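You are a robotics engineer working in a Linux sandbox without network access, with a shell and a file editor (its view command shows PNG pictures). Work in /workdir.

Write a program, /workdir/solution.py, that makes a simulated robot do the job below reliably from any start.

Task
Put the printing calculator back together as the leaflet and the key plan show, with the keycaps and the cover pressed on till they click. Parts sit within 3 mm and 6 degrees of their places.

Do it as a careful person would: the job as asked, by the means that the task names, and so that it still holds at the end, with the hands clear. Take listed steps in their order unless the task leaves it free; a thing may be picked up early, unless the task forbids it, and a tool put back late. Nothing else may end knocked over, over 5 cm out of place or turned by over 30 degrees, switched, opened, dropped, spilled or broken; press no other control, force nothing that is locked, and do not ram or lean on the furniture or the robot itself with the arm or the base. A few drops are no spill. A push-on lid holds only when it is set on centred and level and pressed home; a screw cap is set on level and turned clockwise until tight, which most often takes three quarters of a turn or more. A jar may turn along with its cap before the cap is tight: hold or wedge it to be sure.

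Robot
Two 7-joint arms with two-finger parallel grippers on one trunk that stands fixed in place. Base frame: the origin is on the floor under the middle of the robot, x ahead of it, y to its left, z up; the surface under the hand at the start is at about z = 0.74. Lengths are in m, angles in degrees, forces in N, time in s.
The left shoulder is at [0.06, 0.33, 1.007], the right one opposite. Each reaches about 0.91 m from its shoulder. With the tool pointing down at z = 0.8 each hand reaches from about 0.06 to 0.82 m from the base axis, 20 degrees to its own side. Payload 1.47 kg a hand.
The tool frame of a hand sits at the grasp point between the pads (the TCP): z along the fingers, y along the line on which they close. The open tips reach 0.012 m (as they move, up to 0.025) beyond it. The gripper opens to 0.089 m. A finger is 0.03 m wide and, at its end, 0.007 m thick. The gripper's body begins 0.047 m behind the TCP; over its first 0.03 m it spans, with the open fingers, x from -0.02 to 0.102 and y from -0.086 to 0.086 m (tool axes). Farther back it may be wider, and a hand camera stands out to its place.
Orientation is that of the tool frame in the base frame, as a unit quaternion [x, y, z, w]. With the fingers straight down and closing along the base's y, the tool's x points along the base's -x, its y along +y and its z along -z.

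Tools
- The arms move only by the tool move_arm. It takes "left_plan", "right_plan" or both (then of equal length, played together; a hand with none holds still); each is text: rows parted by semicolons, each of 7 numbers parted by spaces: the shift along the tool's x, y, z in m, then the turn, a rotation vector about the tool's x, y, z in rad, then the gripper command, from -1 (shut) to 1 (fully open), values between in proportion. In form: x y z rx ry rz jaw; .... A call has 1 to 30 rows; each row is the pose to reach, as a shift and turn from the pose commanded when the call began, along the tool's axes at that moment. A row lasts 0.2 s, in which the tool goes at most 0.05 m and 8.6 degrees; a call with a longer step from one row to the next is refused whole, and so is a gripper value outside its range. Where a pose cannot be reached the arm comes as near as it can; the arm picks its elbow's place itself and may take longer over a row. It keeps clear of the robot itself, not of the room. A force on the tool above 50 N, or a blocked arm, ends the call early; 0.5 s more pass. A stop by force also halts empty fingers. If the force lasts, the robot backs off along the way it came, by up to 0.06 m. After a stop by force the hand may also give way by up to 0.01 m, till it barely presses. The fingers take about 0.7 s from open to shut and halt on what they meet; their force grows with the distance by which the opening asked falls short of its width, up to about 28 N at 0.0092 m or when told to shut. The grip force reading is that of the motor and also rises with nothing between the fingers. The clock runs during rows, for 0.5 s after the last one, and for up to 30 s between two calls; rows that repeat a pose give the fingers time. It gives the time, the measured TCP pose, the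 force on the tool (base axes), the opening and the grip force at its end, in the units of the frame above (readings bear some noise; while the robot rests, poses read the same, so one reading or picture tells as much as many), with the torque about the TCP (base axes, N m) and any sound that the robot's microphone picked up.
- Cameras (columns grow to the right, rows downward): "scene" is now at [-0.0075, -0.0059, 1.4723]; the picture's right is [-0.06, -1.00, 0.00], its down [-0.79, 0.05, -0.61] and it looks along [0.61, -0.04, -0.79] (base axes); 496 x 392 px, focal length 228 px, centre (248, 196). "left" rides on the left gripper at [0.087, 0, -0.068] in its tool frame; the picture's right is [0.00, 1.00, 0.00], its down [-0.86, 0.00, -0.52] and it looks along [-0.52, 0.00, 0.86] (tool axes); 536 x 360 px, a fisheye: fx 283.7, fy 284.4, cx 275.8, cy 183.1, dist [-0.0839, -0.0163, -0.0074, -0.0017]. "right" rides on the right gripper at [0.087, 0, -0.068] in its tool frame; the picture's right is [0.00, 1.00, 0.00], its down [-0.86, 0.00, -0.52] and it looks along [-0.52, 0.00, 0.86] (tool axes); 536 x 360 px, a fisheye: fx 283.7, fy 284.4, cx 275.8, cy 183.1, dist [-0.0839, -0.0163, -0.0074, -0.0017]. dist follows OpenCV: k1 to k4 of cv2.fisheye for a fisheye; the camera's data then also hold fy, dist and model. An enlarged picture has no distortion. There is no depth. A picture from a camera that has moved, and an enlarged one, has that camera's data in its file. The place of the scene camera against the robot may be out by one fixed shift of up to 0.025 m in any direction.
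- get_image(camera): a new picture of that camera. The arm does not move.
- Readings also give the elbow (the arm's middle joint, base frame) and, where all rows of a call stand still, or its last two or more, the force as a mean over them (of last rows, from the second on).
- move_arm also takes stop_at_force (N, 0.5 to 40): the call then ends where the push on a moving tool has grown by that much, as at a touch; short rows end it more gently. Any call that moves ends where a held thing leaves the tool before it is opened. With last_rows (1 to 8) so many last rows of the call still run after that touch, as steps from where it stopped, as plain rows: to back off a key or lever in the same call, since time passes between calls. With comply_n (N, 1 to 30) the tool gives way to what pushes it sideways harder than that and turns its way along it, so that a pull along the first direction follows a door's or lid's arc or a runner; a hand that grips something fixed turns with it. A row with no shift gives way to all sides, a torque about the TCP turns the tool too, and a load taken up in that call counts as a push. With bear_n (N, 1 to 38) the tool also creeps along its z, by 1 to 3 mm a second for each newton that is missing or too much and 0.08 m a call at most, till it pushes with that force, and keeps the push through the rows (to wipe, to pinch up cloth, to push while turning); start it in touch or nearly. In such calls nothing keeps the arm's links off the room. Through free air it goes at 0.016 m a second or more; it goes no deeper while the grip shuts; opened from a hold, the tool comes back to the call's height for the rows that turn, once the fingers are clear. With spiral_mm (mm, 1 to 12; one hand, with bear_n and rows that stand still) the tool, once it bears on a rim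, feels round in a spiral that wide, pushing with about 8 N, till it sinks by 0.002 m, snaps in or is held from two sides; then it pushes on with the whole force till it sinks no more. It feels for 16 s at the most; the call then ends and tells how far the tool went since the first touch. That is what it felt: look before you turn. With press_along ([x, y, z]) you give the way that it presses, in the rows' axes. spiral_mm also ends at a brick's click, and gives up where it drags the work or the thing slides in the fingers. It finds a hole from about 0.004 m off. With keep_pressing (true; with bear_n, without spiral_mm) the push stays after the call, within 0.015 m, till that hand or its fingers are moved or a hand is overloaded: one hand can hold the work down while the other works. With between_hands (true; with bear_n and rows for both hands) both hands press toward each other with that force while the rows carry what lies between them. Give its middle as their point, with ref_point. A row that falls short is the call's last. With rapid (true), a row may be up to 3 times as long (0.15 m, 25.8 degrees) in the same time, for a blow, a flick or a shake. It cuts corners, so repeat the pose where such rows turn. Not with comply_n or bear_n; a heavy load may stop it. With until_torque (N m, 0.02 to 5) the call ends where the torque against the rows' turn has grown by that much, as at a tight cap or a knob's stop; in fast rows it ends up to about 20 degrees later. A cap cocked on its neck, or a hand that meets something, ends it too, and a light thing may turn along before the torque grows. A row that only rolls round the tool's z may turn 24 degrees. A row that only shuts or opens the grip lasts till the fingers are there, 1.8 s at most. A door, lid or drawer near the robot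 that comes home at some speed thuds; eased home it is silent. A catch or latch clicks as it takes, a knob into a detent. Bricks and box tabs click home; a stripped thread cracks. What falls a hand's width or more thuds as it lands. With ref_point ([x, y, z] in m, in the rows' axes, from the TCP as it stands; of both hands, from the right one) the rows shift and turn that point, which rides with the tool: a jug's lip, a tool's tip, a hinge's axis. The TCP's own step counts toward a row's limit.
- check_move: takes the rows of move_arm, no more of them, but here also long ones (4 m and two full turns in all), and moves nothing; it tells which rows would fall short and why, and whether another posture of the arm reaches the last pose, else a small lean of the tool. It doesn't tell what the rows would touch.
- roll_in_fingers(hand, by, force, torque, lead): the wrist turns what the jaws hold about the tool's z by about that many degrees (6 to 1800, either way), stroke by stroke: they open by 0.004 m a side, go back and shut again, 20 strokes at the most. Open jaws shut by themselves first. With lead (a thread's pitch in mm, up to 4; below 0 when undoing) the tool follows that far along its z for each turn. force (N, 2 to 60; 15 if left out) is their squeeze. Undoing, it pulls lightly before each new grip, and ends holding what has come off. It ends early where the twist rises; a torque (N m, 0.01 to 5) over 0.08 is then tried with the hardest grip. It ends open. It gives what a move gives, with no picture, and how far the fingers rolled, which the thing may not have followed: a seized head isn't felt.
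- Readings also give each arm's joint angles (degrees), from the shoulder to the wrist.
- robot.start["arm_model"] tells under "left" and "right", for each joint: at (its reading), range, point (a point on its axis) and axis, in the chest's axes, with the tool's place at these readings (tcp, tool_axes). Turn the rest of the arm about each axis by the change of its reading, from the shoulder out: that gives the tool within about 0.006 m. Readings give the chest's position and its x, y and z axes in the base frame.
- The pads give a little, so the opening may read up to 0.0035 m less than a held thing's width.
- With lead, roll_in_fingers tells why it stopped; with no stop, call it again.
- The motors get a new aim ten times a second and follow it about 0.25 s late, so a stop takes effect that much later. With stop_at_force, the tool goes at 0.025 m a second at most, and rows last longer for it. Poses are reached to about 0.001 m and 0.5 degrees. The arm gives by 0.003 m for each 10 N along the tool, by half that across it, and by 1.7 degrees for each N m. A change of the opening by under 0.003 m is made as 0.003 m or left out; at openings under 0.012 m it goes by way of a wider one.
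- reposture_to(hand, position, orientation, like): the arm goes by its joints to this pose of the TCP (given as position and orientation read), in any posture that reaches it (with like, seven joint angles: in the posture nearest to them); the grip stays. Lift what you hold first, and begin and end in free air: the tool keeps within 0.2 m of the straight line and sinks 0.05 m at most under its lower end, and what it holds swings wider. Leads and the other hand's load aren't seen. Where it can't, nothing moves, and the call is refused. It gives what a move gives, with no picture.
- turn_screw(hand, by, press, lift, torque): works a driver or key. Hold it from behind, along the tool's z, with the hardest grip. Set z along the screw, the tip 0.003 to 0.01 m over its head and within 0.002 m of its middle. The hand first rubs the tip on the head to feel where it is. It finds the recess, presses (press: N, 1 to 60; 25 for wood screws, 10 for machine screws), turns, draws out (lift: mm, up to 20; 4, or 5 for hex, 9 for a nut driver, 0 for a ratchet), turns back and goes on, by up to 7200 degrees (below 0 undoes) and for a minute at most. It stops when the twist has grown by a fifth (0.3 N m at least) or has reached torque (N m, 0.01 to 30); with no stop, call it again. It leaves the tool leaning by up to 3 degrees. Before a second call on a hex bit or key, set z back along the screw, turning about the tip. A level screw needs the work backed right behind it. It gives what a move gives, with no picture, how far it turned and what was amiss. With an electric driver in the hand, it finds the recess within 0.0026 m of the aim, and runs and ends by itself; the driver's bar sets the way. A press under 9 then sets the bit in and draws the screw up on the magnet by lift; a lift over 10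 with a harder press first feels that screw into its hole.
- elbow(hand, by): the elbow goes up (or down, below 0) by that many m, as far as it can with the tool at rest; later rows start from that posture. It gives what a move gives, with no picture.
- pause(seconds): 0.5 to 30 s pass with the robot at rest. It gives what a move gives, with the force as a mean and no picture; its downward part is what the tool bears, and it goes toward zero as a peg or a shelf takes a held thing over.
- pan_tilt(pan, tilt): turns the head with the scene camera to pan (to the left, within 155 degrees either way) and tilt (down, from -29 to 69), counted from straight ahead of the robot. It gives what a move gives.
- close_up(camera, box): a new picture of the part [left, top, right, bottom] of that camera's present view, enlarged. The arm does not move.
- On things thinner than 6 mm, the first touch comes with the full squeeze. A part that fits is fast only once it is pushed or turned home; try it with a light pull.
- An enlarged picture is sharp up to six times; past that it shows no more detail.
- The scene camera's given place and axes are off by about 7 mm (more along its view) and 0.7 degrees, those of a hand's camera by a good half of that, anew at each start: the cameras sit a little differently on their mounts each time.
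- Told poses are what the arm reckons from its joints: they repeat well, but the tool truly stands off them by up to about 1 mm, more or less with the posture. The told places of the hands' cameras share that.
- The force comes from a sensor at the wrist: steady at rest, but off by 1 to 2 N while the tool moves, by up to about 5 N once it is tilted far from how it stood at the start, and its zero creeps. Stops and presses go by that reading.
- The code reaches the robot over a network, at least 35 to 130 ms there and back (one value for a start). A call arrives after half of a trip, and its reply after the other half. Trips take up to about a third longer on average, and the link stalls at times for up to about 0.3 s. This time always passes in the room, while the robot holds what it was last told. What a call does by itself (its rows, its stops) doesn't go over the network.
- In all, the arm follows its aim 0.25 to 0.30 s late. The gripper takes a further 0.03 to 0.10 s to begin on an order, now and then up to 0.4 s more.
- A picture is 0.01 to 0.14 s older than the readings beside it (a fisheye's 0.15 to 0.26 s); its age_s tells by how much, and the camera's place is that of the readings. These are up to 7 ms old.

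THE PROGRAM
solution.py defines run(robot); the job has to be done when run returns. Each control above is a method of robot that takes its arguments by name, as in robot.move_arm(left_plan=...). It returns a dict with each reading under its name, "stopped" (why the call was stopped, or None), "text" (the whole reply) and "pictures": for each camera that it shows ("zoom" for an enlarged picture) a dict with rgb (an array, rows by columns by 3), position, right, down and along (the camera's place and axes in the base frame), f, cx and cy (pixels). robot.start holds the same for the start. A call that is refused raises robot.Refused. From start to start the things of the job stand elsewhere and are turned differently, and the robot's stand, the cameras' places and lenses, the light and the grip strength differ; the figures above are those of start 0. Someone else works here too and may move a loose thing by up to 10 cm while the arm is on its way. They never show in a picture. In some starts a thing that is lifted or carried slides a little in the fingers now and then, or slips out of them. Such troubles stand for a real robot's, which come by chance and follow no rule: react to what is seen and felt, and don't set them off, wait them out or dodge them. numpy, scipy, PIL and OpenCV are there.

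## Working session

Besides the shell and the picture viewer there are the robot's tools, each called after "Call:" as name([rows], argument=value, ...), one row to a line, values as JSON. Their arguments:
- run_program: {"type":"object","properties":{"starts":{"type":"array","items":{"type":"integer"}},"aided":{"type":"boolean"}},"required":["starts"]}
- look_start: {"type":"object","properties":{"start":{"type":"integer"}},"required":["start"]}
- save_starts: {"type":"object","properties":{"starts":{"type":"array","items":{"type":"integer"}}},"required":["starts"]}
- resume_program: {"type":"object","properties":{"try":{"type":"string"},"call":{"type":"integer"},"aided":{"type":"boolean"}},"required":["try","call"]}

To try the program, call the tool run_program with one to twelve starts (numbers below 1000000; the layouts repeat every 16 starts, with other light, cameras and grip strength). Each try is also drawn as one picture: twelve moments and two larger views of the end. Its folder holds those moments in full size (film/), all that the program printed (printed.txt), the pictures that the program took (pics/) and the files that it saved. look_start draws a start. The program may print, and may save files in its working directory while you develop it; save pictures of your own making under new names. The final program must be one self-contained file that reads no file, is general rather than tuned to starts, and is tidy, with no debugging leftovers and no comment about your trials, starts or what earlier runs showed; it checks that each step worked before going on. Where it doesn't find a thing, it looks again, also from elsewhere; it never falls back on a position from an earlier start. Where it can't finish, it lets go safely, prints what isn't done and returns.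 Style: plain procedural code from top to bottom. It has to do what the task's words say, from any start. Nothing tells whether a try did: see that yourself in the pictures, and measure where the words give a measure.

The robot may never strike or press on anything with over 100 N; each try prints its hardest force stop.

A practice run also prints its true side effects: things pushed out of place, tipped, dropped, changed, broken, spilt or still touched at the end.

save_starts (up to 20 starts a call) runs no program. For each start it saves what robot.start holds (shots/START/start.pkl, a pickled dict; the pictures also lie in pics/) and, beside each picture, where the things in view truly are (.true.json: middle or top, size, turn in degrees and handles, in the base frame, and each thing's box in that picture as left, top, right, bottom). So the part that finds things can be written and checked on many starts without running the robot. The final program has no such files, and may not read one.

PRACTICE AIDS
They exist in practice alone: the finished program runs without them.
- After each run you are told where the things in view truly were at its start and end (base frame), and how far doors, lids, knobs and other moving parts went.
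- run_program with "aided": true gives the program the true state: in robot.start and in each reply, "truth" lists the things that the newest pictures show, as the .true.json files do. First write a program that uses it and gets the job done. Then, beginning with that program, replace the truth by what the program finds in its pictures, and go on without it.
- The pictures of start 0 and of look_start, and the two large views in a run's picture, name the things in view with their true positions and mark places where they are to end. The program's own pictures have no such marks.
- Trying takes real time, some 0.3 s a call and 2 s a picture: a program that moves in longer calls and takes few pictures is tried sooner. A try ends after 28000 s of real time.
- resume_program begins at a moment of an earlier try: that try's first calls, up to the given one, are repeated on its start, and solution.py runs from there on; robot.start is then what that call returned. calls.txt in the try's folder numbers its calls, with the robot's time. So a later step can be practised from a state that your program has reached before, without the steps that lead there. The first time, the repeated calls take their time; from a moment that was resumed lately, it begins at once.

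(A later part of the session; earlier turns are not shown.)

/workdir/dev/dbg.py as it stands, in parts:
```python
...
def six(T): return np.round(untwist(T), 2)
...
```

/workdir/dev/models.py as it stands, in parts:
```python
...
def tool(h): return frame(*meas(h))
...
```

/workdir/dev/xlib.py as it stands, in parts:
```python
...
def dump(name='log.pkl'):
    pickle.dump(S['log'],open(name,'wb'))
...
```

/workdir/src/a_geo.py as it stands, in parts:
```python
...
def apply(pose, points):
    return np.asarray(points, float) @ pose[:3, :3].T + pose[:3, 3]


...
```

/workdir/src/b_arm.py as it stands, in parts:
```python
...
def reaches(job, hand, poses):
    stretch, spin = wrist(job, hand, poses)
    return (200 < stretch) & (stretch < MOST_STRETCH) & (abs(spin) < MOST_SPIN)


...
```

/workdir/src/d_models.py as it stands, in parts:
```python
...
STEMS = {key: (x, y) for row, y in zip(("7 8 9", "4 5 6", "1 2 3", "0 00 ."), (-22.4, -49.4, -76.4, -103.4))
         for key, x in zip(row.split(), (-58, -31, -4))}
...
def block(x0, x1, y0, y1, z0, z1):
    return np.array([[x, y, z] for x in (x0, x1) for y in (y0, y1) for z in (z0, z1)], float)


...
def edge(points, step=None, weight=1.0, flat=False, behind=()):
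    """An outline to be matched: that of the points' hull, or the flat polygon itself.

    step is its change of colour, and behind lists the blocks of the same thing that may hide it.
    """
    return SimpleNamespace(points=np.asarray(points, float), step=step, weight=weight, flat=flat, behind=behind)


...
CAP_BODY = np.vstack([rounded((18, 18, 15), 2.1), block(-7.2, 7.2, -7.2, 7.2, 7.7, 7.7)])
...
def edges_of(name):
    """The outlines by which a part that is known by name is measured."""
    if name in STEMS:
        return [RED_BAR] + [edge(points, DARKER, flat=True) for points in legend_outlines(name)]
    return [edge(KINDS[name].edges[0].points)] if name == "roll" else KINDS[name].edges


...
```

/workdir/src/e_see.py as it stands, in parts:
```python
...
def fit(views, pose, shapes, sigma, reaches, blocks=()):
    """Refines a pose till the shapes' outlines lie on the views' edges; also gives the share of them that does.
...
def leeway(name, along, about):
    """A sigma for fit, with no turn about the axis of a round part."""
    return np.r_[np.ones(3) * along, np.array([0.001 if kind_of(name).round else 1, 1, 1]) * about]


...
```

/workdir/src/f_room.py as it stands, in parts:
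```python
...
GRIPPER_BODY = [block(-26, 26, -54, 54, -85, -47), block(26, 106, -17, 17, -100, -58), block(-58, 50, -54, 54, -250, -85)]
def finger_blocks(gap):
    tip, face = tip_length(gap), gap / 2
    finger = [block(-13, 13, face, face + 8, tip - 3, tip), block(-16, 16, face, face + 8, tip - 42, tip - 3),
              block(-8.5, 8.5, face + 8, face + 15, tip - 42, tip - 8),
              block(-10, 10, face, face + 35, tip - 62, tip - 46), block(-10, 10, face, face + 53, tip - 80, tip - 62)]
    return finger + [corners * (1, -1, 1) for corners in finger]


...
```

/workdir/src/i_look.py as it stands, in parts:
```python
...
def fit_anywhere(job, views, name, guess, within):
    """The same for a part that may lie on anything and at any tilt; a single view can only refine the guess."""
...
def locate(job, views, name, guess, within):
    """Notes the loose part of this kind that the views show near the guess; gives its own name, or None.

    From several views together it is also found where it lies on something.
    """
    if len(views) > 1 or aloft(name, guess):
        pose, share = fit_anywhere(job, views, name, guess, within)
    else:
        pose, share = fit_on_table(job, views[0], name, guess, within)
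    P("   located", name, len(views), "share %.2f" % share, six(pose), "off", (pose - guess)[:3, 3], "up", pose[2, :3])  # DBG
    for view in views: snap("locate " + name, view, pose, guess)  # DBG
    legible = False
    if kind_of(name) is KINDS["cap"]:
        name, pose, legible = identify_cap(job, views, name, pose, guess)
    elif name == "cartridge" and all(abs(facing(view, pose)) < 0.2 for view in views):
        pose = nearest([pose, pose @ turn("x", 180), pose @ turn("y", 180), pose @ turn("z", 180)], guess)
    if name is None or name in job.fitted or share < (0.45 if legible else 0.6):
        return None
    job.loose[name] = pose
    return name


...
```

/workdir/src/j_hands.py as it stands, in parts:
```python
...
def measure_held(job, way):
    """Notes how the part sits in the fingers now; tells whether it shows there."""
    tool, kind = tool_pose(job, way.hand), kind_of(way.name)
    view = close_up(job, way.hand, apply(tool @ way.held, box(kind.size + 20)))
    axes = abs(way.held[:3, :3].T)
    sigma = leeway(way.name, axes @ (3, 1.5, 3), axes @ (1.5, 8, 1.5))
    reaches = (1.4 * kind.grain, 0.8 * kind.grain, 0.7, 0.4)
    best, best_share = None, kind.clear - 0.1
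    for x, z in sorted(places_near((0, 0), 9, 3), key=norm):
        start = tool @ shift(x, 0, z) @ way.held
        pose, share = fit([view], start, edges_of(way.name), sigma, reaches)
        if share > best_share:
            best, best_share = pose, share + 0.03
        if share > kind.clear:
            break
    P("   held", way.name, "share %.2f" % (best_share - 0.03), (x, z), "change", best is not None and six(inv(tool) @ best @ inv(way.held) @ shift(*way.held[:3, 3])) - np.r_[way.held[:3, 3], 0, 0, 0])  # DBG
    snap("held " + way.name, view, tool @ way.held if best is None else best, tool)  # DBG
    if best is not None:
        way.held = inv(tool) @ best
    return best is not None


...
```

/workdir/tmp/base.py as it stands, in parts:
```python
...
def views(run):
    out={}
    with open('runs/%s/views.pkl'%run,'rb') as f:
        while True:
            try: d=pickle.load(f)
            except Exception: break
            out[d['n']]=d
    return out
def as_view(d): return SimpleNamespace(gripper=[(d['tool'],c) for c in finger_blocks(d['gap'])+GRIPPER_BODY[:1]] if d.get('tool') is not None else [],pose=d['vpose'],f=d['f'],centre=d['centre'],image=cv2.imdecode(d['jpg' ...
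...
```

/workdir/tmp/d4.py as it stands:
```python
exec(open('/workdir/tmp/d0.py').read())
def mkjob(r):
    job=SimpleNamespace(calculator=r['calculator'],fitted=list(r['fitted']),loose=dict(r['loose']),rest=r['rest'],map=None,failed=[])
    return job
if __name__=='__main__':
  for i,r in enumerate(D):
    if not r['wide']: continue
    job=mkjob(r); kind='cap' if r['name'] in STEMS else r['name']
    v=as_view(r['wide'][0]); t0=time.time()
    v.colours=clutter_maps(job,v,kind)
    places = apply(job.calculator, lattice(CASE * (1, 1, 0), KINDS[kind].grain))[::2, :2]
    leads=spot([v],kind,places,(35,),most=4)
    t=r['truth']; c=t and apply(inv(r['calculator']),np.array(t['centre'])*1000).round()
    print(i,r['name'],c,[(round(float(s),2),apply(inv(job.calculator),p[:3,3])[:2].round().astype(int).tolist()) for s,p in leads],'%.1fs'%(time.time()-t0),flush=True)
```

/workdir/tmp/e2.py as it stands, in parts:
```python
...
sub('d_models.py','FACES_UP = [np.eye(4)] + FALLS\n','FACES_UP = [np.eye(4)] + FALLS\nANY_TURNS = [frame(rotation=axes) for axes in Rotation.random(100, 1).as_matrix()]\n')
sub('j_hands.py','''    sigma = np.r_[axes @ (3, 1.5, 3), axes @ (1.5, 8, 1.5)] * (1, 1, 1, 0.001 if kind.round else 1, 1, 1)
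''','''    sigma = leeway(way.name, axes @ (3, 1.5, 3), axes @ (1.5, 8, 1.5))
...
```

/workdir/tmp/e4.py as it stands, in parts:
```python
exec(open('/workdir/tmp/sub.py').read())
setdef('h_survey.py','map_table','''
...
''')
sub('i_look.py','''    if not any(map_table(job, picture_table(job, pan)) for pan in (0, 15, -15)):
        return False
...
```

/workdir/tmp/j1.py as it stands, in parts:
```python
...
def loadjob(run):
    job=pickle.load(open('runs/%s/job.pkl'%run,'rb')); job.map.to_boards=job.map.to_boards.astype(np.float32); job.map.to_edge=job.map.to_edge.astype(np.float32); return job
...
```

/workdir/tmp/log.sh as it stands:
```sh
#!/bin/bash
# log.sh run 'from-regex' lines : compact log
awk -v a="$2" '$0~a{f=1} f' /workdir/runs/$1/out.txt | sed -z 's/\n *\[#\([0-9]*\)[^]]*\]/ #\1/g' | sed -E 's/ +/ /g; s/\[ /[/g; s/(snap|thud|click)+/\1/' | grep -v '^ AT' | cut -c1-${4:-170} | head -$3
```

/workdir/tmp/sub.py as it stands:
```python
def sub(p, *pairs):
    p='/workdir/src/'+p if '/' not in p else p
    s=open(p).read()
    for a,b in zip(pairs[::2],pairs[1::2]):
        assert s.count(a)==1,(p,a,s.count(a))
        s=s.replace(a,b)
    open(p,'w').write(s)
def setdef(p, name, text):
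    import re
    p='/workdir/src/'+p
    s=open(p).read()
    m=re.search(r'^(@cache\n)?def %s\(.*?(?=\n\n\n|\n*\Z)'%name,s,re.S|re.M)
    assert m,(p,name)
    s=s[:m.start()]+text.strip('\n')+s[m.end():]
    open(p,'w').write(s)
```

View /workdir/tmp/a.png

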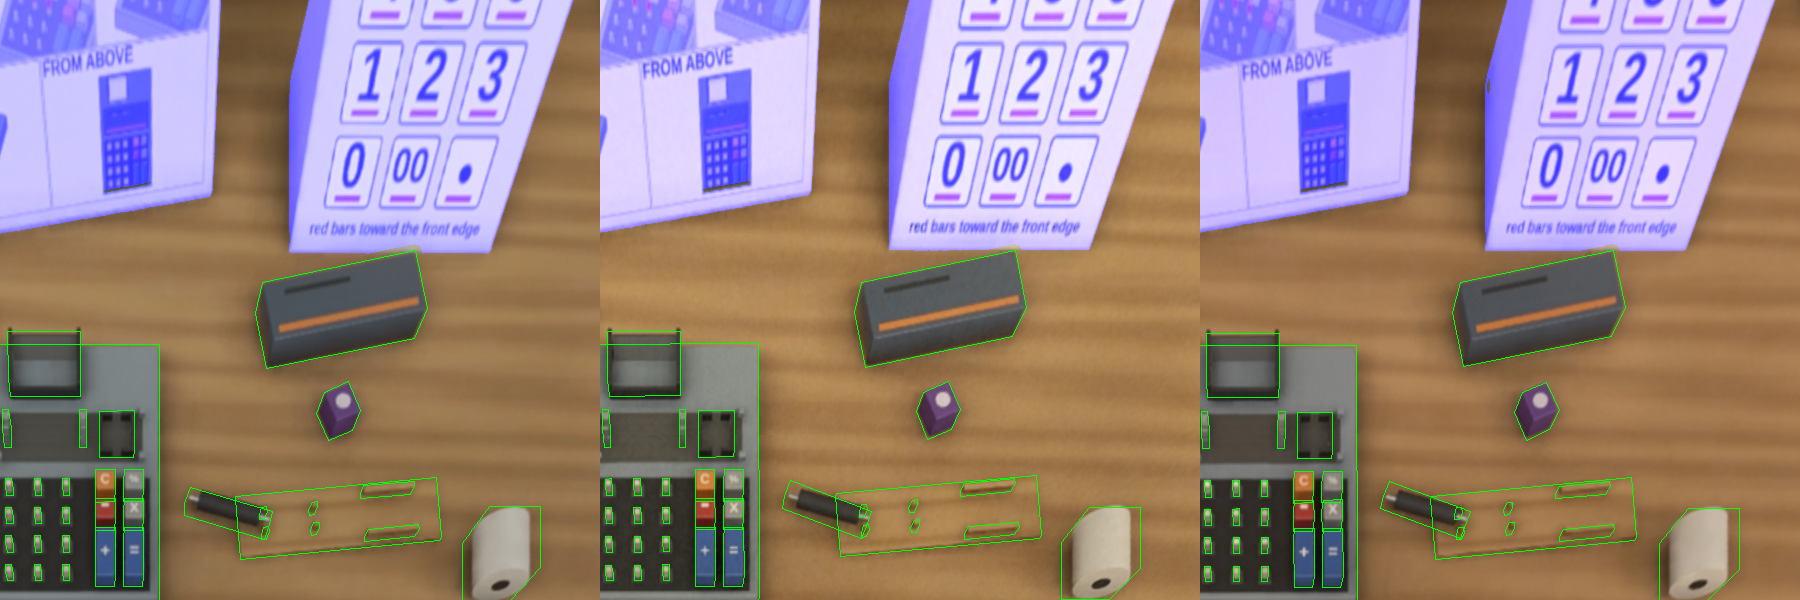

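```bash
cd /workdir && grep -h "located platen" runs/0{16,18,19,20,21}_*/out.txt | awk '{print $3,$5}' | sort -k1,1 -k2,2n | awk '{a[$1]=a[$1]" "$2} END{for(k in a) print k":"a[k]}'; grep -n "platen" runs/019_start47/out.txt | cut -c1-170 | head -60
```

```text
score: share share share share share share share share share share share share share share share share share share share share share share share share share share
1: 0.53 0.57 0.60 0.61 0.62 0.62 0.63 0.64 0.65 0.65 0.65 0.66 0.66 0.67 0.68 0.69 0.70 0.71 0.71 0.72 0.72 0.72 0.74 0.75 0.75 0.75 0.75 0.75 0.76 0.76 0.77 0.77 0.77 0.77 0.77 0.78 0.78 0.78 0.78 0.78 0.78 0.78 0.79 0.79 0.79 0.79 0.79 0.79 0.80 0.80 0.80 0.80 0.80 0.81 0.81 0.81 0.81 0.81 0.81 0.82 0.82 0.82 0.82 0.82 0.82 0.83 0.83 0.84 0.84 0.84 0.85 0.85 0.85 0.87 0.87 0.87 0.87 0.87 0.88 0.89 0.89 0.89 0.90 0.91 0.91
4: 0.24 0.25 0.33 0.36 0.43 0.44 0.45 0.46 0.69 0.70 0.73
1:DROPS ['platen', 'cartridge', '00', '6', '9', '7']
23:survey: kept [] leads [('cover', [724.0, -296.0]), ('roll', [455.0, -252.0]), ('cartridge', [432.0, -150.0]), ('platen', [724.0, -96.0]), ('cap', [679.0, 205.0]), ('ca
36:   located platen 1 share 0.78 [722.98 -95.44 747.93   0.    -0.    24.27] off [-1.02  0.56 -0.07] up [ 0. -0.  1.]
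37:      [#5 locate platen]
85:loose {'roll': [457.0, -247.0, 764.0, 102], 'cartridge': [431.0, -149.0, 751.0, 90], '9': [409.0, -1.0, 748.0, -107], 'platen': [723.0, -95.0, 748.0, 24], 'cover': [72
86:===== platen 0 189.2
87:   plan platen right cost 1.3 [ -0.     0.    20.04   0.   180.     0.  ] [627.   5.] [551. -31.] [568.    34.34 783.87]
89:   located platen 1 share 0.89 [719.68 -96.95 746.02   0.5   -2.46  24.08] off [-3.3  -1.51 -1.91] up [ 0.04 -0.    1.  ]
90:      [#18 locate platen]
94:DROPPED platen
98:   FAILED platen
99:===== platen 1 219.2
104:   on calculator platen [(0.71, [-24.0, 110.0, 43.0]), (0.64, [-51.0, -74.0, 43.0])]
115:   located platen 4 share 0.45 [572.41 -45.39 778.74   0.04  -0.94   4.47] off [-1.51  0.05 -4.26] up [0.02 0.   1.  ]
116:      [#25 locate platen]
117:      [#26 locate platen]
118:      [#27 locate platen]
119:      [#28 locate platen]
129:   located platen 4 share 0.24 [589.75 162.16 767.43  -2.27  -2.66 -62.03] off [  2.49  21.53 -15.57] up [ 0.06 -0.01  1.  ]
130:      [#33 locate platen]
131:      [#34 locate platen]
132:      [#35 locate platen]
133:      [#36 locate platen]
134:   on calculator platen [(0.68, [-51.0, -55.0, 43.0]), (0.63, [-24.0, 94.0, 44.0])]
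145:   located platen 4 share 0.36 [597.95 108.33 777.59  -0.67  -2.74  95.33] off [  9.28 -13.7   -5.41] up [ 0.02 -0.04  1.  ]
146:      [#42 locate platen]
147:      [#43 locate platen]
148:      [#44 locate platen]
149:      [#45 locate platen]
159:   located platen 4 share 0.43 [ 570.44   -6.89  768.85    2.93  -15.09 -174.63] off [ -2.73  21.6  -14.15] up [-0.03  0.17  0.98]
160:      [#50 locate platen]
161:      [#51 locate platen]
162:      [#52 locate platen]
163:      [#53 locate platen]
164:   on calculator platen [(0.87, [-28.0, -76.0, 43.0]), (0.57, [59.0, 19.0, 43.0])]
175:   located platen 4 share 0.25 [575.43 158.34 769.09  -4.68  -2.12 177.25] off [ 11.54  17.22 -13.91] up [-0.05 -0.03  1.  ]
176:      [#59 locate platen]
177:      [#60 locate platen]
178:      [#61 locate platen]
179:      [#62 locate platen]
189:   located platen 4 share 0.33 [483.92  39.35 780.23  -2.64   2.74  89.11] off [-0.53 -0.18 -2.77] up [-0.06  0.    1.  ]
190:      [#67 locate platen]
191:      [#68 locate platen]
192:      [#69 locate platen]
193:      [#70 locate platen]
194:   on calculator platen [(0.69, [-16.0, 72.0, 43.0]), (0.56, [-69.0, -66.0, 43.0])]
205:   located platen 4 share 0.46 [ 568.96   -5.85  776.27  -16.74    1.78 -175.73] off [ 6.03  1.51 -6.73] up [ 0.19 -0.03  0.98]
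206:      [#76 locate platen]
207:      [#77 locate platen]
208:      [#78 locate platen]
209:      [#79 locate platen]
219:   located platen 4 share 0.44 [601.58 150.6  768.88  -5.93   1.35 -85.67] off [ -3.34  15.25 -14.12] up [ 0.05 -0.08  1.  ]
220:      [#84 locate platen]
221:      [#85 locate platen]
222:      [#86 locate platen]
223:      [#87 locate platen]
266:GAVE UP platen False
```

```bash
cd /workdir && cat tmp/d6.py | head -60; cat tmp/w2.py | head -40
```

```text
exec(open('/workdir/tmp/d4.py').read().split("if __name__")[0])
def P(*a): LOG.append(' '.join(str(x) for x in a))
ims=[]; RES={}
sel=list(map(int,sys.argv[1].split(','))) if sys.argv[1][0].isdigit() else [i for i in range(len(D)) if i%2==(sys.argv[1]=='odd')]
for i in sel:
    r=D[i]
    if not r['zoom']: continue
    LOG=[]
    job=mkjob(r); kind='cap' if r['name'] in STEMS else r['name']; t=r['truth']; at=np.array(t['centre'])*1000
    if i in (26,32): continue
    vs=[as_view(z) for z in r['zoom']]
    guess=shift(at[0]+4,at[1]-5,TABLE+KINDS[kind].size[2]/2+35*(at[2]>770))
    t0=time.time()
    for v in vs: v.gripper=v.gripper
    name=locate(job,vs,kind,guess,20)
    if name:
        p=job.loose[name]; RES[i]=(name,p)
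        print(i,r['name'],'->',name,'err',(p[:3,3]-at).round(1),'tilt %.0f/%d'%(np.degrees(np.arccos(p[2,2])),t['tilt']),'yaw %.0f/%d'%(heading(p),t['yaw']),LOG[1].split("[")[0][-11:],LOG[2][3:] if len(LOG)>2 else '','%.0fs'%(time.time()-t0),flush=True)
    else: print(i,r['name'],'NONE',t['tilt'],LOG,flush=True)
pickle.dump(RES,open('tmp/res_%s.pkl'%sys.argv[1][:4],'wb'))
exec(open('/workdir/tmp/base.py').read())
ims=[]
for run,at in (('019_start47',(558,18,778)),('019_start46',None),('019_start52',None)):
    V=views(run); L=open('runs/%s/out.txt'%run).read().split('\n')
    ns=[int(re.search(r'#(\d+)',L[i+1])[1]) for i,l in enumerate(L) if 'on calculator platen' in l][:4] if (re:=__import__('re')) else 0
    print(run,[l[:150] for l in L if 'platen' in l and ('located' in l or 'on calc' in l)][:8])
    for n in ns:
        d=V[n]; v=as_view(d); job=SimpleNamespace(calculator=d['pose'],fitted=[],loose={},rest=None,map=None)
        v.colours=clutter_maps(job,v,'platen')
        places = apply(job.calculator, lattice(CASE * (1, 1, 0), 2))[::2, :2]
        leads=spot([v],'platen',places,(35,),most=10)
        print(n,at and apply(inv(job.calculator),at).round(),[(round(float(s),2),apply(inv(job.calculator),p[:3,3])[:2].round().astype(int).tolist(),round(fit([v],p,KINDS['platen'].edges,(8,8,8,.001,12,10),(6,3,1.5,.8,.5))[1],2)) for s,p in leads])
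        if len(ims)<8:
            ims+=[cv2.resize(255*(v.image/255)**0.7,(380,380)),cv2.resize(255*np.dstack([v.colours['black'],v.colours['white']+v.colours['grey'],v.colours['white']]),(380,380))]
montage(ims,4)
```

```bash
cd /workdir && python - <<'E'
exec(open('tmp/sub.py').read())
sub('i_look.py',
"""    if name is None or name in job.fitted or share < (0.45 if legible else 0.6):
        return None
""","""    enough = 0.45 if legible else 0.52 if name == "platen" and len(views) == 1 else 0.6
    if name is None or name in job.fitted or share < enough:
        return None
""")
E
cat > tmp/w4.py <<'E'
exec(open('/workdir/tmp/j1.py').read().split("if __name__")[0])
import re
def P(*a): pass
for run in ('019_start47','019_start46','019_start52','019_start50'):
    V=views(run); L=open('runs/%s/out.txt'%run).read().split('\n')
    job=loadjob(run); job.loose.pop('platen',None)
    for i,l in enumerate(L):
        if 'located platen 4' in l:
            ns=[int(re.search(r'#(\d+)',L[i+1+k])[1]) for k in range(4)]
            vs=[as_view(V[n]) for n in ns]; guess=V[ns[0]]['extra']
            calc=[d for d in V.values() if d['tag']=='calc' and d['n']<ns[0]][-1]['pose']; job.calculator=calc
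            t0=time.time(); p,s=fit_anywhere(job,vs,'platen',guess,20)
            print(run,ns[0],l.split('[')[0][-11:],'now %.2f'%s,six(inv(calc)@p).round(),'%.0fs'%(time.time()-t0),flush=True)
E
timeout 500 python tmp/w4.py
```

```text
019_start47 25 share 0.45  now 0.53 [-36. 112.  32.  -1.  -8.  -2.] 9s
019_start47 33 share 0.24  now 0.43 [-57. -90.  26.   6.  -5. 112.] 8s
019_start47 42 share 0.36  now 0.46 [-58. -36.  30.   0.  -0.  -0.] 9s
019_start47 50 share 0.43  now 0.44 [-11.  72.  35. -17. -17. -86.] 9s
019_start47 59 share 0.25  now 0.42 [-49. -88.  27.   2.  -2. 108.] 8s
019_start47 67 share 0.33  now 0.48 [57. 18. 41. -0.  1. -0.] 9s
019_start47 76 share 0.46  now 0.51 [-21.  70.  34.  -0.  -4.  -1.] 7s
019_start47 84 share 0.44  now 0.43 [-58. -85.  29.  -0.  -1. -56.] 8s
019_start46 25 share 0.69  now 0.74 [  -1.   42.   38.    0.   -0. -145.] 8s
019_start52 27 share 0.70  now 0.73 [ -2.  11.  38.   0.   0. 149.] 8s
019_start52 36 share 0.73  now 0.76 [ -2.  11.  38.  -0.  -1. 149.] 8s
```

```bash
cd /workdir && tmp/log.sh 021_start56 '===== 4 0' 45 200; cat > tmp/t1.py <<'E'
import re,glob,collections,numpy as np
rows=[]
for f in sorted(glob.glob('/workdir/runs/02[01]_*/out.txt')):
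    cur=None
    for l in open(f):
        m=re.match(r'===== (\S+) (\d+)',l)
        if m: cur=dict(run=f.split('/')[-2],name=m[1],trials=[],held=[]); rows.append(cur)
        if not cur: continue
        m=re.match(r'\s+plan (\S+) (\S+) cost (\S+) \[(.*?)\]',l)
        if m: cur['hand']=m[2]; cur['grip']=[round(float(x)) for x in m[4].split()]
        m=re.match(r'\s+trial \[(.*?)\] short (\S+)',l)
        if m: cur['trials'].append(([float(x) for x in m[1].split()],float(m[2])))
c=collections.defaultdict(collections.Counter)
for r in rows:
    if r['trials']: c[r['name']][len(r['trials'])]+=1
for k,v in c.items(): print(k,sorted(v.items()))
for r in rows:
    if len(r['trials'])>2: print(r['run'],r['name'],r['hand'],r['grip'],len(r['trials']),r['trials'][-1],[t[1] for t in r['trials']])
E
python tmp/t1.py
```

```text
===== 4 0 587.8
 plan 4 left cost 1.8 [-0. -8. 22.58 127.28 127.28 -0. ] [462. 126.] [544. 30.] [587.44 -8.36 786.93]
 spotted 1.0478122234344482
 located 4 1 share 1.00 [589.99 389.09 747.7 0.01 0. 40.88] off [-0.28 0.35 0.09] up [0. 0. 1.] #71
 read 4 0.99 facing [0.87]
 down short 0.1 l t 599.4 err [0.07 -0.34 0.12] 0.18 F [-0.1, 0.1, 0.4] gap 0.0261 q 
 shut l t 600.7 err [0.07 -0.34 0.12] 0.18 F [0.0, 0.2, 0.4] gap 0.0179 q 
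 lifted l t 603.5 err [-0.73 -0.34 -0.08] 0.18 F [0.0, 0.2, 0.1] gap 0.0179 q 
 arrived l t 610.7 err [0.27 0.24 -0.17] 0.26 F [-0.3, 0.1, 0.3] gap 0.0179 q 
 held 4 share 1.00 (0.0, 0.0) change [1.02 -0.11 -0.4 -0.09 0.56 0.11] #72
 calc share 0.87 change [0.21 0.21 -0.22 0.15 0. -0.02] #73
 held 4 share 1.00 (0.0, 0.0) change [0.32 -0.14 -0.58 -0.06 0.25 -0. ] #74
 calc share 0.83 change [-0.07 -0.13 0.12 -0.02 -0.04 0.04] #75
 trial [0. 0.] short 0.4 l t 616.5 err [1.21 0.64 0.36] 0.37 F [2.5, -0.1, 0.5] gap 0.0179 q 
 calc share 0.83 change [0.1 -0.04 -0.1 -0.08 0.07 -0.03] #76
 (stop [])
 press 20 at 2.9 l t 626.8 err [0. 0. 0.] 0.00 F [-0.8, 0.8, 2.0] gap 0.0 STOP q 
 (stop [])
 press 30 at 1.9 l t 630.9 err [0. 0. 0.] 0.00 F [-1.7, 0.8, 2.8] gap 0.0 STOP snap q 
 calc share 0.85 change [-0.34 0.27 0.11 0.11 0.07 -0.02] #77
 seated 4 share 1.00 [-0.09 0.17 0.52 -0.49 -0.07 -0.01] #78
===== 5 0 635.2
 plan 5 left cost 3.5 [0. 0. 26.08 127.28 127.28 -0. ] [277. -116.] [565. 32.] [586.3 -35.29 786.77]
 spotted 1.0468918085098267
 located 5 1 share 1.00 [410.83 296.93 747.72 -0. -0.01 148.07] off [0.07 -0.37 0.18] up [-0. -0. 1.] #79
 read 5 0.99 facing [0.85]
 down short -0.2 l t 647.4 err [0.27 0.17 -0.2 ] 0.27 F [0.0, 0.1, 0.5] gap 0.0261 q 
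 shut l t 648.6 err [0.27 0.17 -0.1 ] 0.27 F [0.0, 0.2, 0.6] gap 0.0179 q 
 lifted l t 651.4 err [-0.43 0.37 0.1 ] 0.27 F [-0.2, 0.1, 0.0] gap 0.0179 q 
 arrived l t 659.2 err [-0.01 -0.19 -0.24] 0.22 F [-0.2, 0.3, 0.1] gap 0.0179 q 
 held 5 share 1.00 (0.0, 0.0) change [1.02 -0.02 0.1 0.04 0.28 0.15] #80
 calc share 0.84 change [0.2 -0.12 -0.19 0.01 0.01 -0.01] #81
 held 5 share 1.00 (0.0, 0.0) change [0.09 -0.06 -0.27 0.08 0.32 0.07] #82
 calc share 0.84 change [0.12 -0.27 0.21 -0.15 -0.02 0.02] #83
 trial [0. 0.] short 0.1 l t 665.1 err [0.68 -0.01 0.09] 0.20 F [1.6, 0.1, 0.0] gap 0.0179 q 
 calc share 0.84 change [-0.27 -0.08 -0.28 -0.02 0. 0. ] #84
 (stop [])
 press 20 at 2.2 l t 675.3 err [0. 0. 0.] 0.00 F [-0.5, 0.7, 1.2] gap 0.0 STOP snap q 
 calc share 0.86 change [-0.04 0.22 0.2 0.14 0.01 0.03] #85
 seated 5 share 1.00 [-0.1 0.09 0.5 -0.25 0.04 -0.1 ] #86
===== 6 0 679.6
 plan 6 right cost 2.6 [0. 0. 26.08 127.28 127.28 -0. ] [406. 0.] [513. -30.] [584.72 -62.29 786.68]
 spotted 0.982146680355072
 located 6 1 share 0.81 [385.15 24.82 747.71 -0. -0.01 -42.37] off [-0.23 -0.04 0.13] up [0. 0. 1.] #87
 read 6 0.93 facing [0.83]
platen [(1, 6), (2, 5), (7, 1), (9, 1)]
cartridge [(1, 1), (2, 8), (3, 3), (4, 1)]
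cover [(1, 12)]
roll [(1, 12)]
7 [(1, 10), (4, 2)]
8 [(1, 12)]
9 [(1, 11), (2, 1)]
4 [(1, 8), (2, 1), (3, 1), (4, 1), (14, 1)]
5 [(1, 11), (3, 1)]
6 [(1, 11), (2, 1)]
1 [(1, 8), (3, 1), (4, 1), (6, 1), (15, 1)]
2 [(1, 12)]
3 [(1, 12)]
0 [(1, 12)]
00 [(1, 12)]
. [(1, 12)]
020_start57 cartridge right [0, 0, 25, 0, 180, 0] 3 ([-0.45, 0.78], -0.3) [5.6, 6.6, -0.3]
020_start57 4 left [0, -8, 23, -127, 127, 0] 14 ([-1.2, -1.2], 2.1) [3.1, 3.6, 3.8, 2.8, 3.5, 3.3, 2.4, 4.4, 3.7, 4.1, 4.2, 4.3, 3.4, 2.1]
020_start57 5 left [0, 0, 26, 127, 127, 0] 3 ([-0.45, 0.78], 0.1) [2.6, 3.4, 0.1]
020_start57 1 left [0, -8, 23, 127, 127, 0] 6 ([-0.9, -0.0], 0.8) [3.6, 4.9, 3.1, 4.7, 3.8, 0.8]
020_start65 1 left [0, -8, 23, -127, 127, 0] 15 ([-0.0, -1.7], -0.1) [3.6, 3.2, 4.2, 2.9, 3.4, 4.2, 3.2, 4.3, 4.3, 4.4, 4.4, 4.6, 4.5, 3.4, -0.1]
021_start56 7 left [0, 0, 23, -127, 127, 0] 4 ([-0.45, -0.78], 0.5) [3.6, 3.2, 3.6, 0.5]
021_start58 cartridge right [0, 0, 25, 0, 180, 0] 3 ([-0.45, 0.78], 0.3) [5.7, 6.9, 0.3]
021_start59 platen right [0, 0, 20, 0, 180, 0] 9 ([1.7, 0.0], 0.9) [8.2, 9.1, 9.3, 8.2, 8.6, 9.6, 8.5, 8.8, 0.9]
021_start59 cartridge right [0, 0, 25, -180, 0, 0] 4 ([-0.45, -0.78], -0.6) [5.6, 6.5, 6.6, -0.6]
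021_start59 1 left [0, -8, 23, 127, 127, 0] 3 ([-0.45, 0.78], 0.6) [3.5, 4.1, 0.6]
021_start60 4 left [0, -8, 23, 127, 127, 0] 3 ([-0.45, 0.78], 0.5) [3.5, 3.8, 0.5]
021_start60 1 left [0, 0, 26, -127, 127, 0] 4 ([-0.45, -0.78], -0.3) [3.5, 3.7, 4.4, -0.3]
021_start61 cartridge right [0, 0, 25, 0, 180, 0] 3 ([-0.45, 0.78], 0.2) [6.3, 6.5, 0.2]
021_start61 7 right [0, 0, 23, -127, 127, 0] 4 ([-0.45, -0.78], -0.2) [2.8, 3.8, 3.6, -0.2]
021_start61 4 right [0, 0, 26, -127, 127, 0] 4 ([-0.45, -0.78], 0.3) [2.6, 3.7, 2.9, 0.3]
021_start64 platen right [8, 0, 24, 179, 0, 16] 7 ([0.45, -0.78], 0.9) [10.6, 10.7, 10.8, 10.0, 10.8, 11.3, 0.9]
```

```bash
cd /workdir && cat > tmp/t2.py <<'E'
exec(open('/workdir/tmp/base.py').read())
import re
R=[]
for f in sorted(glob.glob('runs/02[01]_*/out.txt')):
    run=f.split('/')[-2]; V=None; last={}
    L=open(f).read().split('\n')
    for i,l in enumerate(L):
        m=re.search(r'\[#(\d+) (held (\S+)|calc)\]',l)
        if m:
            if m[3]: last={'held':int(m[1]),'name':m[3]}
            elif 'calc' not in last: last['calc']=int(m[1])
        m=re.match(r'\s+trial \[(.*?)\] short (\S+) (\w) t \S+ err \[(.*?)\] \S+ F \[(.*?)\]',l)
        if m and float(m[2])<1.5 and last.get('name') in STEMS:
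            V=V or views(run); d,c=V[last['held']],V[last['calc']]; name=last['name']; v=as_view(d); tool=d['extra']
            v.gripper=[(tool,b) for b in finger_blocks(18)+GRIPPER_BODY[:1]]
            aside=np.r_[[float(x) for x in m[1].split()],0]; err=np.array([float(x) for x in m[4].split()]); F=np.array([float(x) for x in m[5].split(',')])
            Rc=c['pose'][:3,:3]
            need=Rc@aside+err*(1,1,0)
            out=[]
            for shapes in (edges_of(name),edges_of(name)+[edge(CAP_BODY)],edges_of(name)+[edge(CAP_BODY,None,0.3)],edges_of(name)+[edge(block(-7.2,7.2,-7.2,7.2,7.7,7.7),None)]):
                held=inv(tool)@d['pose']; axes=abs(held[:3,:3].T); sigma=leeway(name,axes@(3,1.5,3),axes@(1.5,8,1.5))
                p,s=fit([v],d['pose'],shapes,sigma,(1.2,.7,.4))
                out.append(np.r_[tool[:3,:3].T@(apply(p,(0,0,-7.5))-apply(d['pose'],(0,0,-7.5))),s])
            R.append(dict(run=run,name=name,hand=m[3],need=tool[:3,:3].T@need,F=tool[:3,:3].T@F,out=np.array(out),held=six(inv(tool)@d['pose']),n=last['held']))
pickle.dump(R,open('tmp/t2.pkl','wb'))
need=np.array([r['need'] for r in R]); out=np.array([r['out'] for r in R])
print(len(R),'need mean',need.mean(0),'sd',need.std(0))
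for k in range(out.shape[1]):
    res=need+out[:,k,:3]
    print(k,'change',out[:,k].mean(0),out[:,k].std(0),'resid',res.mean(0),res.std(0),'corr',np.corrcoef(need[:,0],-out[:,k,0])[0,1].round(2))
import collections
for key in ('run','name','hand'):
    g=collections.defaultdict(list)
    for r in R: g[r[key]].append(np.r_[r['need'][:2],r['out'][1][:3]])
    for k,v in g.items(): print(k,len(v),np.mean(v,0),np.std(v,0))
E
timeout 500 python tmp/t2.py
```

```text
140 need mean [ 0.49 -0.03  0.01] sd [0.44 0.26 0.04]
0 change [ 0.08 -0.   -0.07  1.  ] [0.12 0.01 0.09 0.  ] resid [ 0.57 -0.04 -0.06] [0.5  0.26 0.1 ] corr -0.43
1 change [-0.31 -0.    0.27  0.88] [0.54 0.06 0.41 0.08] resid [ 0.18 -0.04  0.28] [0.36 0.27 0.41] corr 0.74
2 change [-0.28 -0.01  0.24  0.87] [0.47 0.03 0.34 0.08] resid [ 0.21 -0.04  0.25] [0.29 0.26 0.34] corr 0.8
3 change [-0.01  0.   -0.13  0.98] [0.43 0.04 0.37 0.02] resid [ 0.48 -0.03 -0.12] [0.32 0.26 0.38] corr 0.73
020_start55 12 [ 0.55  0.06 -0.33  0.03  0.28] [0.33 0.17 0.41 0.05 0.33]
020_start57 11 [ 0.45 -0.16 -0.26 -0.09  0.24] [0.42 0.31 0.47 0.07 0.33]
020_start62 10 [ 0.55  0.   -0.22 -0.    0.21] [0.59 0.24 0.61 0.03 0.41]
020_start65 12 [ 0.6  -0.08 -0.23 -0.01  0.22] [0.61 0.19 0.58 0.05 0.44]
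021_start54 12 [ 0.32  0.07 -0.   -0.02 -0.07] [0.31 0.21 0.53 0.03 0.28]
021_start56 12 [ 0.39 -0.1  -0.33  0.01  0.28] [0.47 0.29 0.52 0.05 0.42]
021_start58 12 [ 0.41  0.01 -0.6   0.04  0.55] [0.29 0.26 0.52 0.07 0.45]
021_start59 12 [ 0.6  -0.15 -0.3   0.03  0.31] [0.42 0.19 0.42 0.09 0.29]
021_start60 12 [ 0.53  0.12 -0.39  0.    0.34] [0.36 0.24 0.38 0.03 0.3 ]
021_start61 12 [ 0.34 -0.08 -0.21 -0.03  0.18] [0.41 0.28 0.6  0.05 0.44]
021_start62 11 [ 0.66 -0.09 -0.51  0.    0.44] [0.52 0.19 0.4  0.03 0.29]
021_start63 12 [ 0.47 -0.03 -0.34 -0.    0.28] [0.25 0.29 0.66 0.03 0.55]
7 11 [ 0.77 -0.12 -0.72  0.01  0.51] [0.17 0.3  0.16 0.11 0.18]
8 12 [ 0.51  0.05 -0.24 -0.02  0.14] [0.26 0.24 0.09 0.04 0.08]
9 12 [ 0.79 -0.01 -0.75 -0.    0.57] [0.16 0.28 0.4  0.03 0.33]
4 11 [ 0.86 -0.06 -0.67 -0.    0.54] [0.38 0.34 0.43 0.05 0.3 ]
5 12 [ 0.35 -0.19 -0.   -0.03  0.01] [0.38 0.2  0.53 0.05 0.4 ]
6 12 [ 0.64 -0.04 -0.33 -0.02  0.27] [0.39 0.26 0.42 0.04 0.31]
1 12 [ 1.01  0.1  -0.94  0.01  0.78] [0.33 0.25 0.24 0.03 0.25]
2 12 [ 0.3  -0.1  -0.15  0.01  0.21] [0.39 0.25 0.68 0.05 0.5 ]
3 11 [ 0.22 -0.03 -0.04  0.03  0.07] [0.32 0.22 0.56 0.04 0.47]
0 11 [ 0.23  0.03 -0.27 -0.03  0.31] [0.3  0.13 0.2  0.02 0.22]
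00 12 [ 0.1   0.01  0.17 -0.02 -0.14] [0.09 0.14 0.16 0.04 0.17]
. 12 [ 0.05 -0.05  0.19  0.04  0.01] [0.39 0.26 0.37 0.11 0.29]
l 113 [ 0.48 -0.05 -0.28 -0.01  0.25] [0.43 0.25 0.52 0.06 0.39]
r 27 [ 0.49  0.04 -0.45  0.01  0.37] [0.46 0.25 0.59 0.07 0.47]
```

```bash
cd /workdir && python - <<'E'
exec(open('tmp/sub.py').read())
sub('j_hands.py',
"""    if best is not None:
        way.held = inv(tool) @ best
    return best is not None
""","""    if best is None:
        return False
    if way.name in STEMS:
        best = fit([view], best, edges_of(way.name) + [edge(CAP_BODY, None, 0.3)], sigma, reaches[1:])[0]
    way.held = inv(tool) @ best
    return True
""")
E
cat > tmp/t3.py <<'E'
exec(open('/workdir/tmp/base.py').read())
import re
for want in ('platen','cartridge','cover','roll'):
  for f in sorted(glob.glob('runs/02[01]_*/out.txt')):
    run=f.split('/')[-2]; V=None; last={}; tr=[]
    L=open(f).read().split('\n')
    for i,l in enumerate(L):
        if l.startswith('====='): tr=[]
        m=re.search(r'\[#(\d+) (held (\S+)|calc)\]',l)
        if m:
            if m[3]: last={'held':int(m[1]),'name':m[3]}
            elif 'calc' not in last: last['calc']=int(m[1])
        m=re.match(r'\s+trial \[(.*?)\] short (\S+) (\w) t \S+ err \[(.*?)\] \S+ F \[(.*?)\]',l)
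        if m and last.get('name')==want:
            V=V or views(run); d,c=V[last['held']],V[last['calc']]; tool=d['extra']
            aside=np.r_[[float(x) for x in m[1].split()],0]; err=np.array([float(x) for x in m[4].split()]); F=np.array([float(x) for x in m[5].split(',')])
            Rc=c['pose'][:3,:3]
            need=aside+Rc.T@(err*(1,1,0))
            tr.append('%s %s'%(need[:2].round(1),m[2]))
            if float(m[2])<2.3: print(want,run,'toolx',(Rc.T@tool[:3,0])[:2].round(1),'F',(Rc.T@F).round(1),tr[::-1][:5])
E
timeout 500 python tmp/t3.py | cut -c1-220
```

```text
platen 020_start55 toolx [-1.  0.] F [-0.1  0.4  0.9] ['[-0.3  0.1] 0.4']
platen 020_start57 toolx [-1.  0.] F [-0.1  0.2  0.1] ['[-0.   0.1] 0.6']
platen 020_start62 toolx [-1.  0.] F [ 2.3 -2.5  6.1] ['[1.  0.1] 1.2', '[0. 0.] 5.0']
platen 020_start65 toolx [-1.  0.] F [0.1 0.3 0.9] ['[0.  0.1] 0.4']
platen 021_start54 toolx [-1. -0.] F [-0.1 -0.9  0.9] ['[1.7 0.2] 1.0', '[0. 0.] 9.1']
platen 021_start56 toolx [-1. -0.] F [-0.1 -1.2  1.5] ['[ 0.  -0.1] 0.8']
platen 021_start58 toolx [ 1. -0.] F [ 0.3 -0.4  0.9] ['[0.2 0.2] 0.4']
platen 021_start59 toolx [-1.  0.] F [-0.3 -0.1  0.2] ['[1.8 0.3] 0.9', '[0.4 0.8] 8.8', '[ 0.4 -0.8] 8.5', '[-0.9  0. ] 9.6', '[0. 0.] 8.6']
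platen 021_start60 toolx [1. 0.] F [ 0.3  0.4 -0.5] ['[-0.7  0.2] 0.2']
platen 021_start61 toolx [1. 0.] F [-0.1  0.1 -0.1] ['[ 0.2 -0.3] 0.4', '[0. 0.] 11.7']
platen 021_start62 toolx [-1.  0.] F [-0.  -1.   2.3] ['[1.  0.2] 0.9', '[0. 0.] 5.0']
platen 021_start63 toolx [-1.  0.] F [0.4 0.3 0.2] ['[ 1.3 -0. ] -0.5', '[0. 0.] 11.6']
platen 021_start64 toolx [-1.  0.] F [-0.1  1.1  0.8] ['[ 0.4 -0.3] 0.9', '[-0.9  0. ] 11.3', '[0. 0.] 10.8', '[-0.4 -0.8] 10.0', '[-0.4  0.8] 10.8']
cartridge 020_start55 toolx [-1.  0.] F [-0.2  0.4 -0.3] ['[ 1.4 -0.3] -0.2', '[0. 0.] 7.1']
cartridge 020_start57 toolx [-1. -0.] F [ 2.3 -0.  -0.2] ['[ 0.7 -0.1] -0.3', '[0.9 0. ] 6.6', '[0. 0.] 5.6']
cartridge 020_start62 toolx [-1. -0.] F [0.1 0.3 0.5] ['[ 1.5 -0.3] -0.1', '[0. 0.] 7.0']
cartridge 020_start65 toolx [-1. -0.] F [0.3 0.1 0.9] ['[ 1.3 -0. ] -0.1', '[0. 0.] 6.4']
cartridge 021_start54 toolx [-0.  -0.9] F [-0.2  0.3 -0.1] ['[ 0.1 -0. ] -0.1']
cartridge 021_start56 toolx [-1.  0.] F [-0.2 -1.1  0.6] ['[ 0.6 -0.1] 0.4', '[0. 0.] 6.3']
cartridge 021_start58 toolx [ 1. -0.] F [ 0.1 -2.9  1.2] ['[-0.8 -0.1] 0.3', '[0.9 0. ] 6.9', '[0. 0.] 5.7']
cartridge 021_start59 toolx [-1. -0.] F [ 1.7  1.6 -0.4] ['[ 0.9 -0.5] -0.6', '[-0.4  0.8] 6.6', '[0.9 0. ] 6.5', '[0. 0.] 5.6']
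cartridge 021_start60 toolx [-1. -0.] F [-0.1 -0.5 -0.4] ['[ 1.3 -0.7] 0.1', '[0. 0.] 6.7']
cartridge 021_start61 toolx [1. 0.] F [ 0.2 -2.1  0.7] ['[-1.6  0.6] 0.2', '[0.9 0. ] 6.5', '[0. 0.] 6.3']
cartridge 021_start62 toolx [-1.  0.] F [0.4 0.1 0.4] ['[ 0.6 -0.4] 0.1', '[0. 0.] 5.6']
cartridge 021_start63 toolx [-1.  0.] F [0.5 0.1 0.1] ['[1.5 0.1] 0.2', '[0. 0.] 6.3']
cartridge 021_start64 toolx [-1.  0.] F [2.3 0.4 0.7] ['[ 1.  -0.7] -0.6', '[0. 0.] 6.4']
cover 020_start55 toolx [-1.  0.] F [ 0.3 -0.2  0.4] ['[-0.1  0.2] 0.6']
cover 020_start57 toolx [-1. -0.] F [-0.4  0.6  0.5] ['[ 0.4 -0. ] 0.1']
cover 020_start62 toolx [-1.  0.] F [ 0.5 -0.6  1. ] ['[-0.2  0.2] 0.6']
cover 020_start65 toolx [-1. -0.] F [0.3 0.1 0.6] ['[-0.5 -0.1] 0.4']
cover 021_start54 toolx [-1.  0.] F [-0.5 -2.  -0.4] ['[0.  0.1] -0.2']
cover 021_start56 toolx [-1. -0.] F [-0.7 -1.2  0.3] ['[ 0.  -0.1] 0.3']
cover 021_start58 toolx [ 1. -0.] F [ 0.4 -0.2  0.2] ['[0.3 0. ] -0.2']
cover 021_start59 toolx [-1. -0.] F [-0.5 -0.1  0.1] ['[ 0.2 -0. ] -0.1']
cover 021_start60 toolx [ 1. -0.] F [-0.6 -0.6  0.5] ['[ 0.1 -0.2] 0.7']
cover 021_start61 toolx [-1.  0.] F [ 0.   0.2 -0.4] ['[-0.1  0.2] 0.0']
cover 021_start62 toolx [-1.  0.] F [ 0.2 -0.1 -0. ] ['[ 0.2 -0.1] 0.1']
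cover 021_start63 toolx [-1.  0.] F [ 0.4 -0.  -0.4] ['[-0.1 -0.1] 0.1']
roll 020_start55 toolx [0. 1.] F [-0.4 -0.4  0.5] ['[-0.3  0.2] 0.2']
roll 020_start57 toolx [0. 1.] F [-0.2  0.7  0.2] ['[-0.1  0.2] 0.2']
roll 020_start62 toolx [0. 1.] F [-0.   0.1  0.9] ['[0.5 0.5] 0.1']
roll 020_start65 toolx [0. 1.] F [0.4 0.4 0.7] ['[-0.   0.2] 0.3']
roll 021_start54 toolx [ 0. -1.] F [-0.4  0.2 -0.2] ['[-0.1  0.1] 0.6']
roll 021_start56 toolx [-0.  1.] F [-0.5 -0.7  0.2] ['[ 0.1 -0. ] 0.2']
roll 021_start58 toolx [-0. -1.] F [ 0.3  0.  -0.2] ['[ 0.3 -0. ] -0.2']
roll 021_start59 toolx [0. 1.] F [-0.4  0.  -0.4] ['[0.1 0. ] 0.2']
roll 021_start60 toolx [0. 1.] F [-0.5 -0.5 -0.7] ['[-0.   0.1] 0.3']
roll 021_start61 toolx [ 0. -1.] F [0.6 0.4 1.3] ['[-0.2 -0.5] 0.5']
roll 021_start62 toolx [0. 1.] F [0.3 0.4 0.3] ['[0.2 0.1] 0.2']
roll 021_start63 toolx [-0. -1.] F [0.9 0.5 0.6] ['[-0.3  0.3] 0.5']
```

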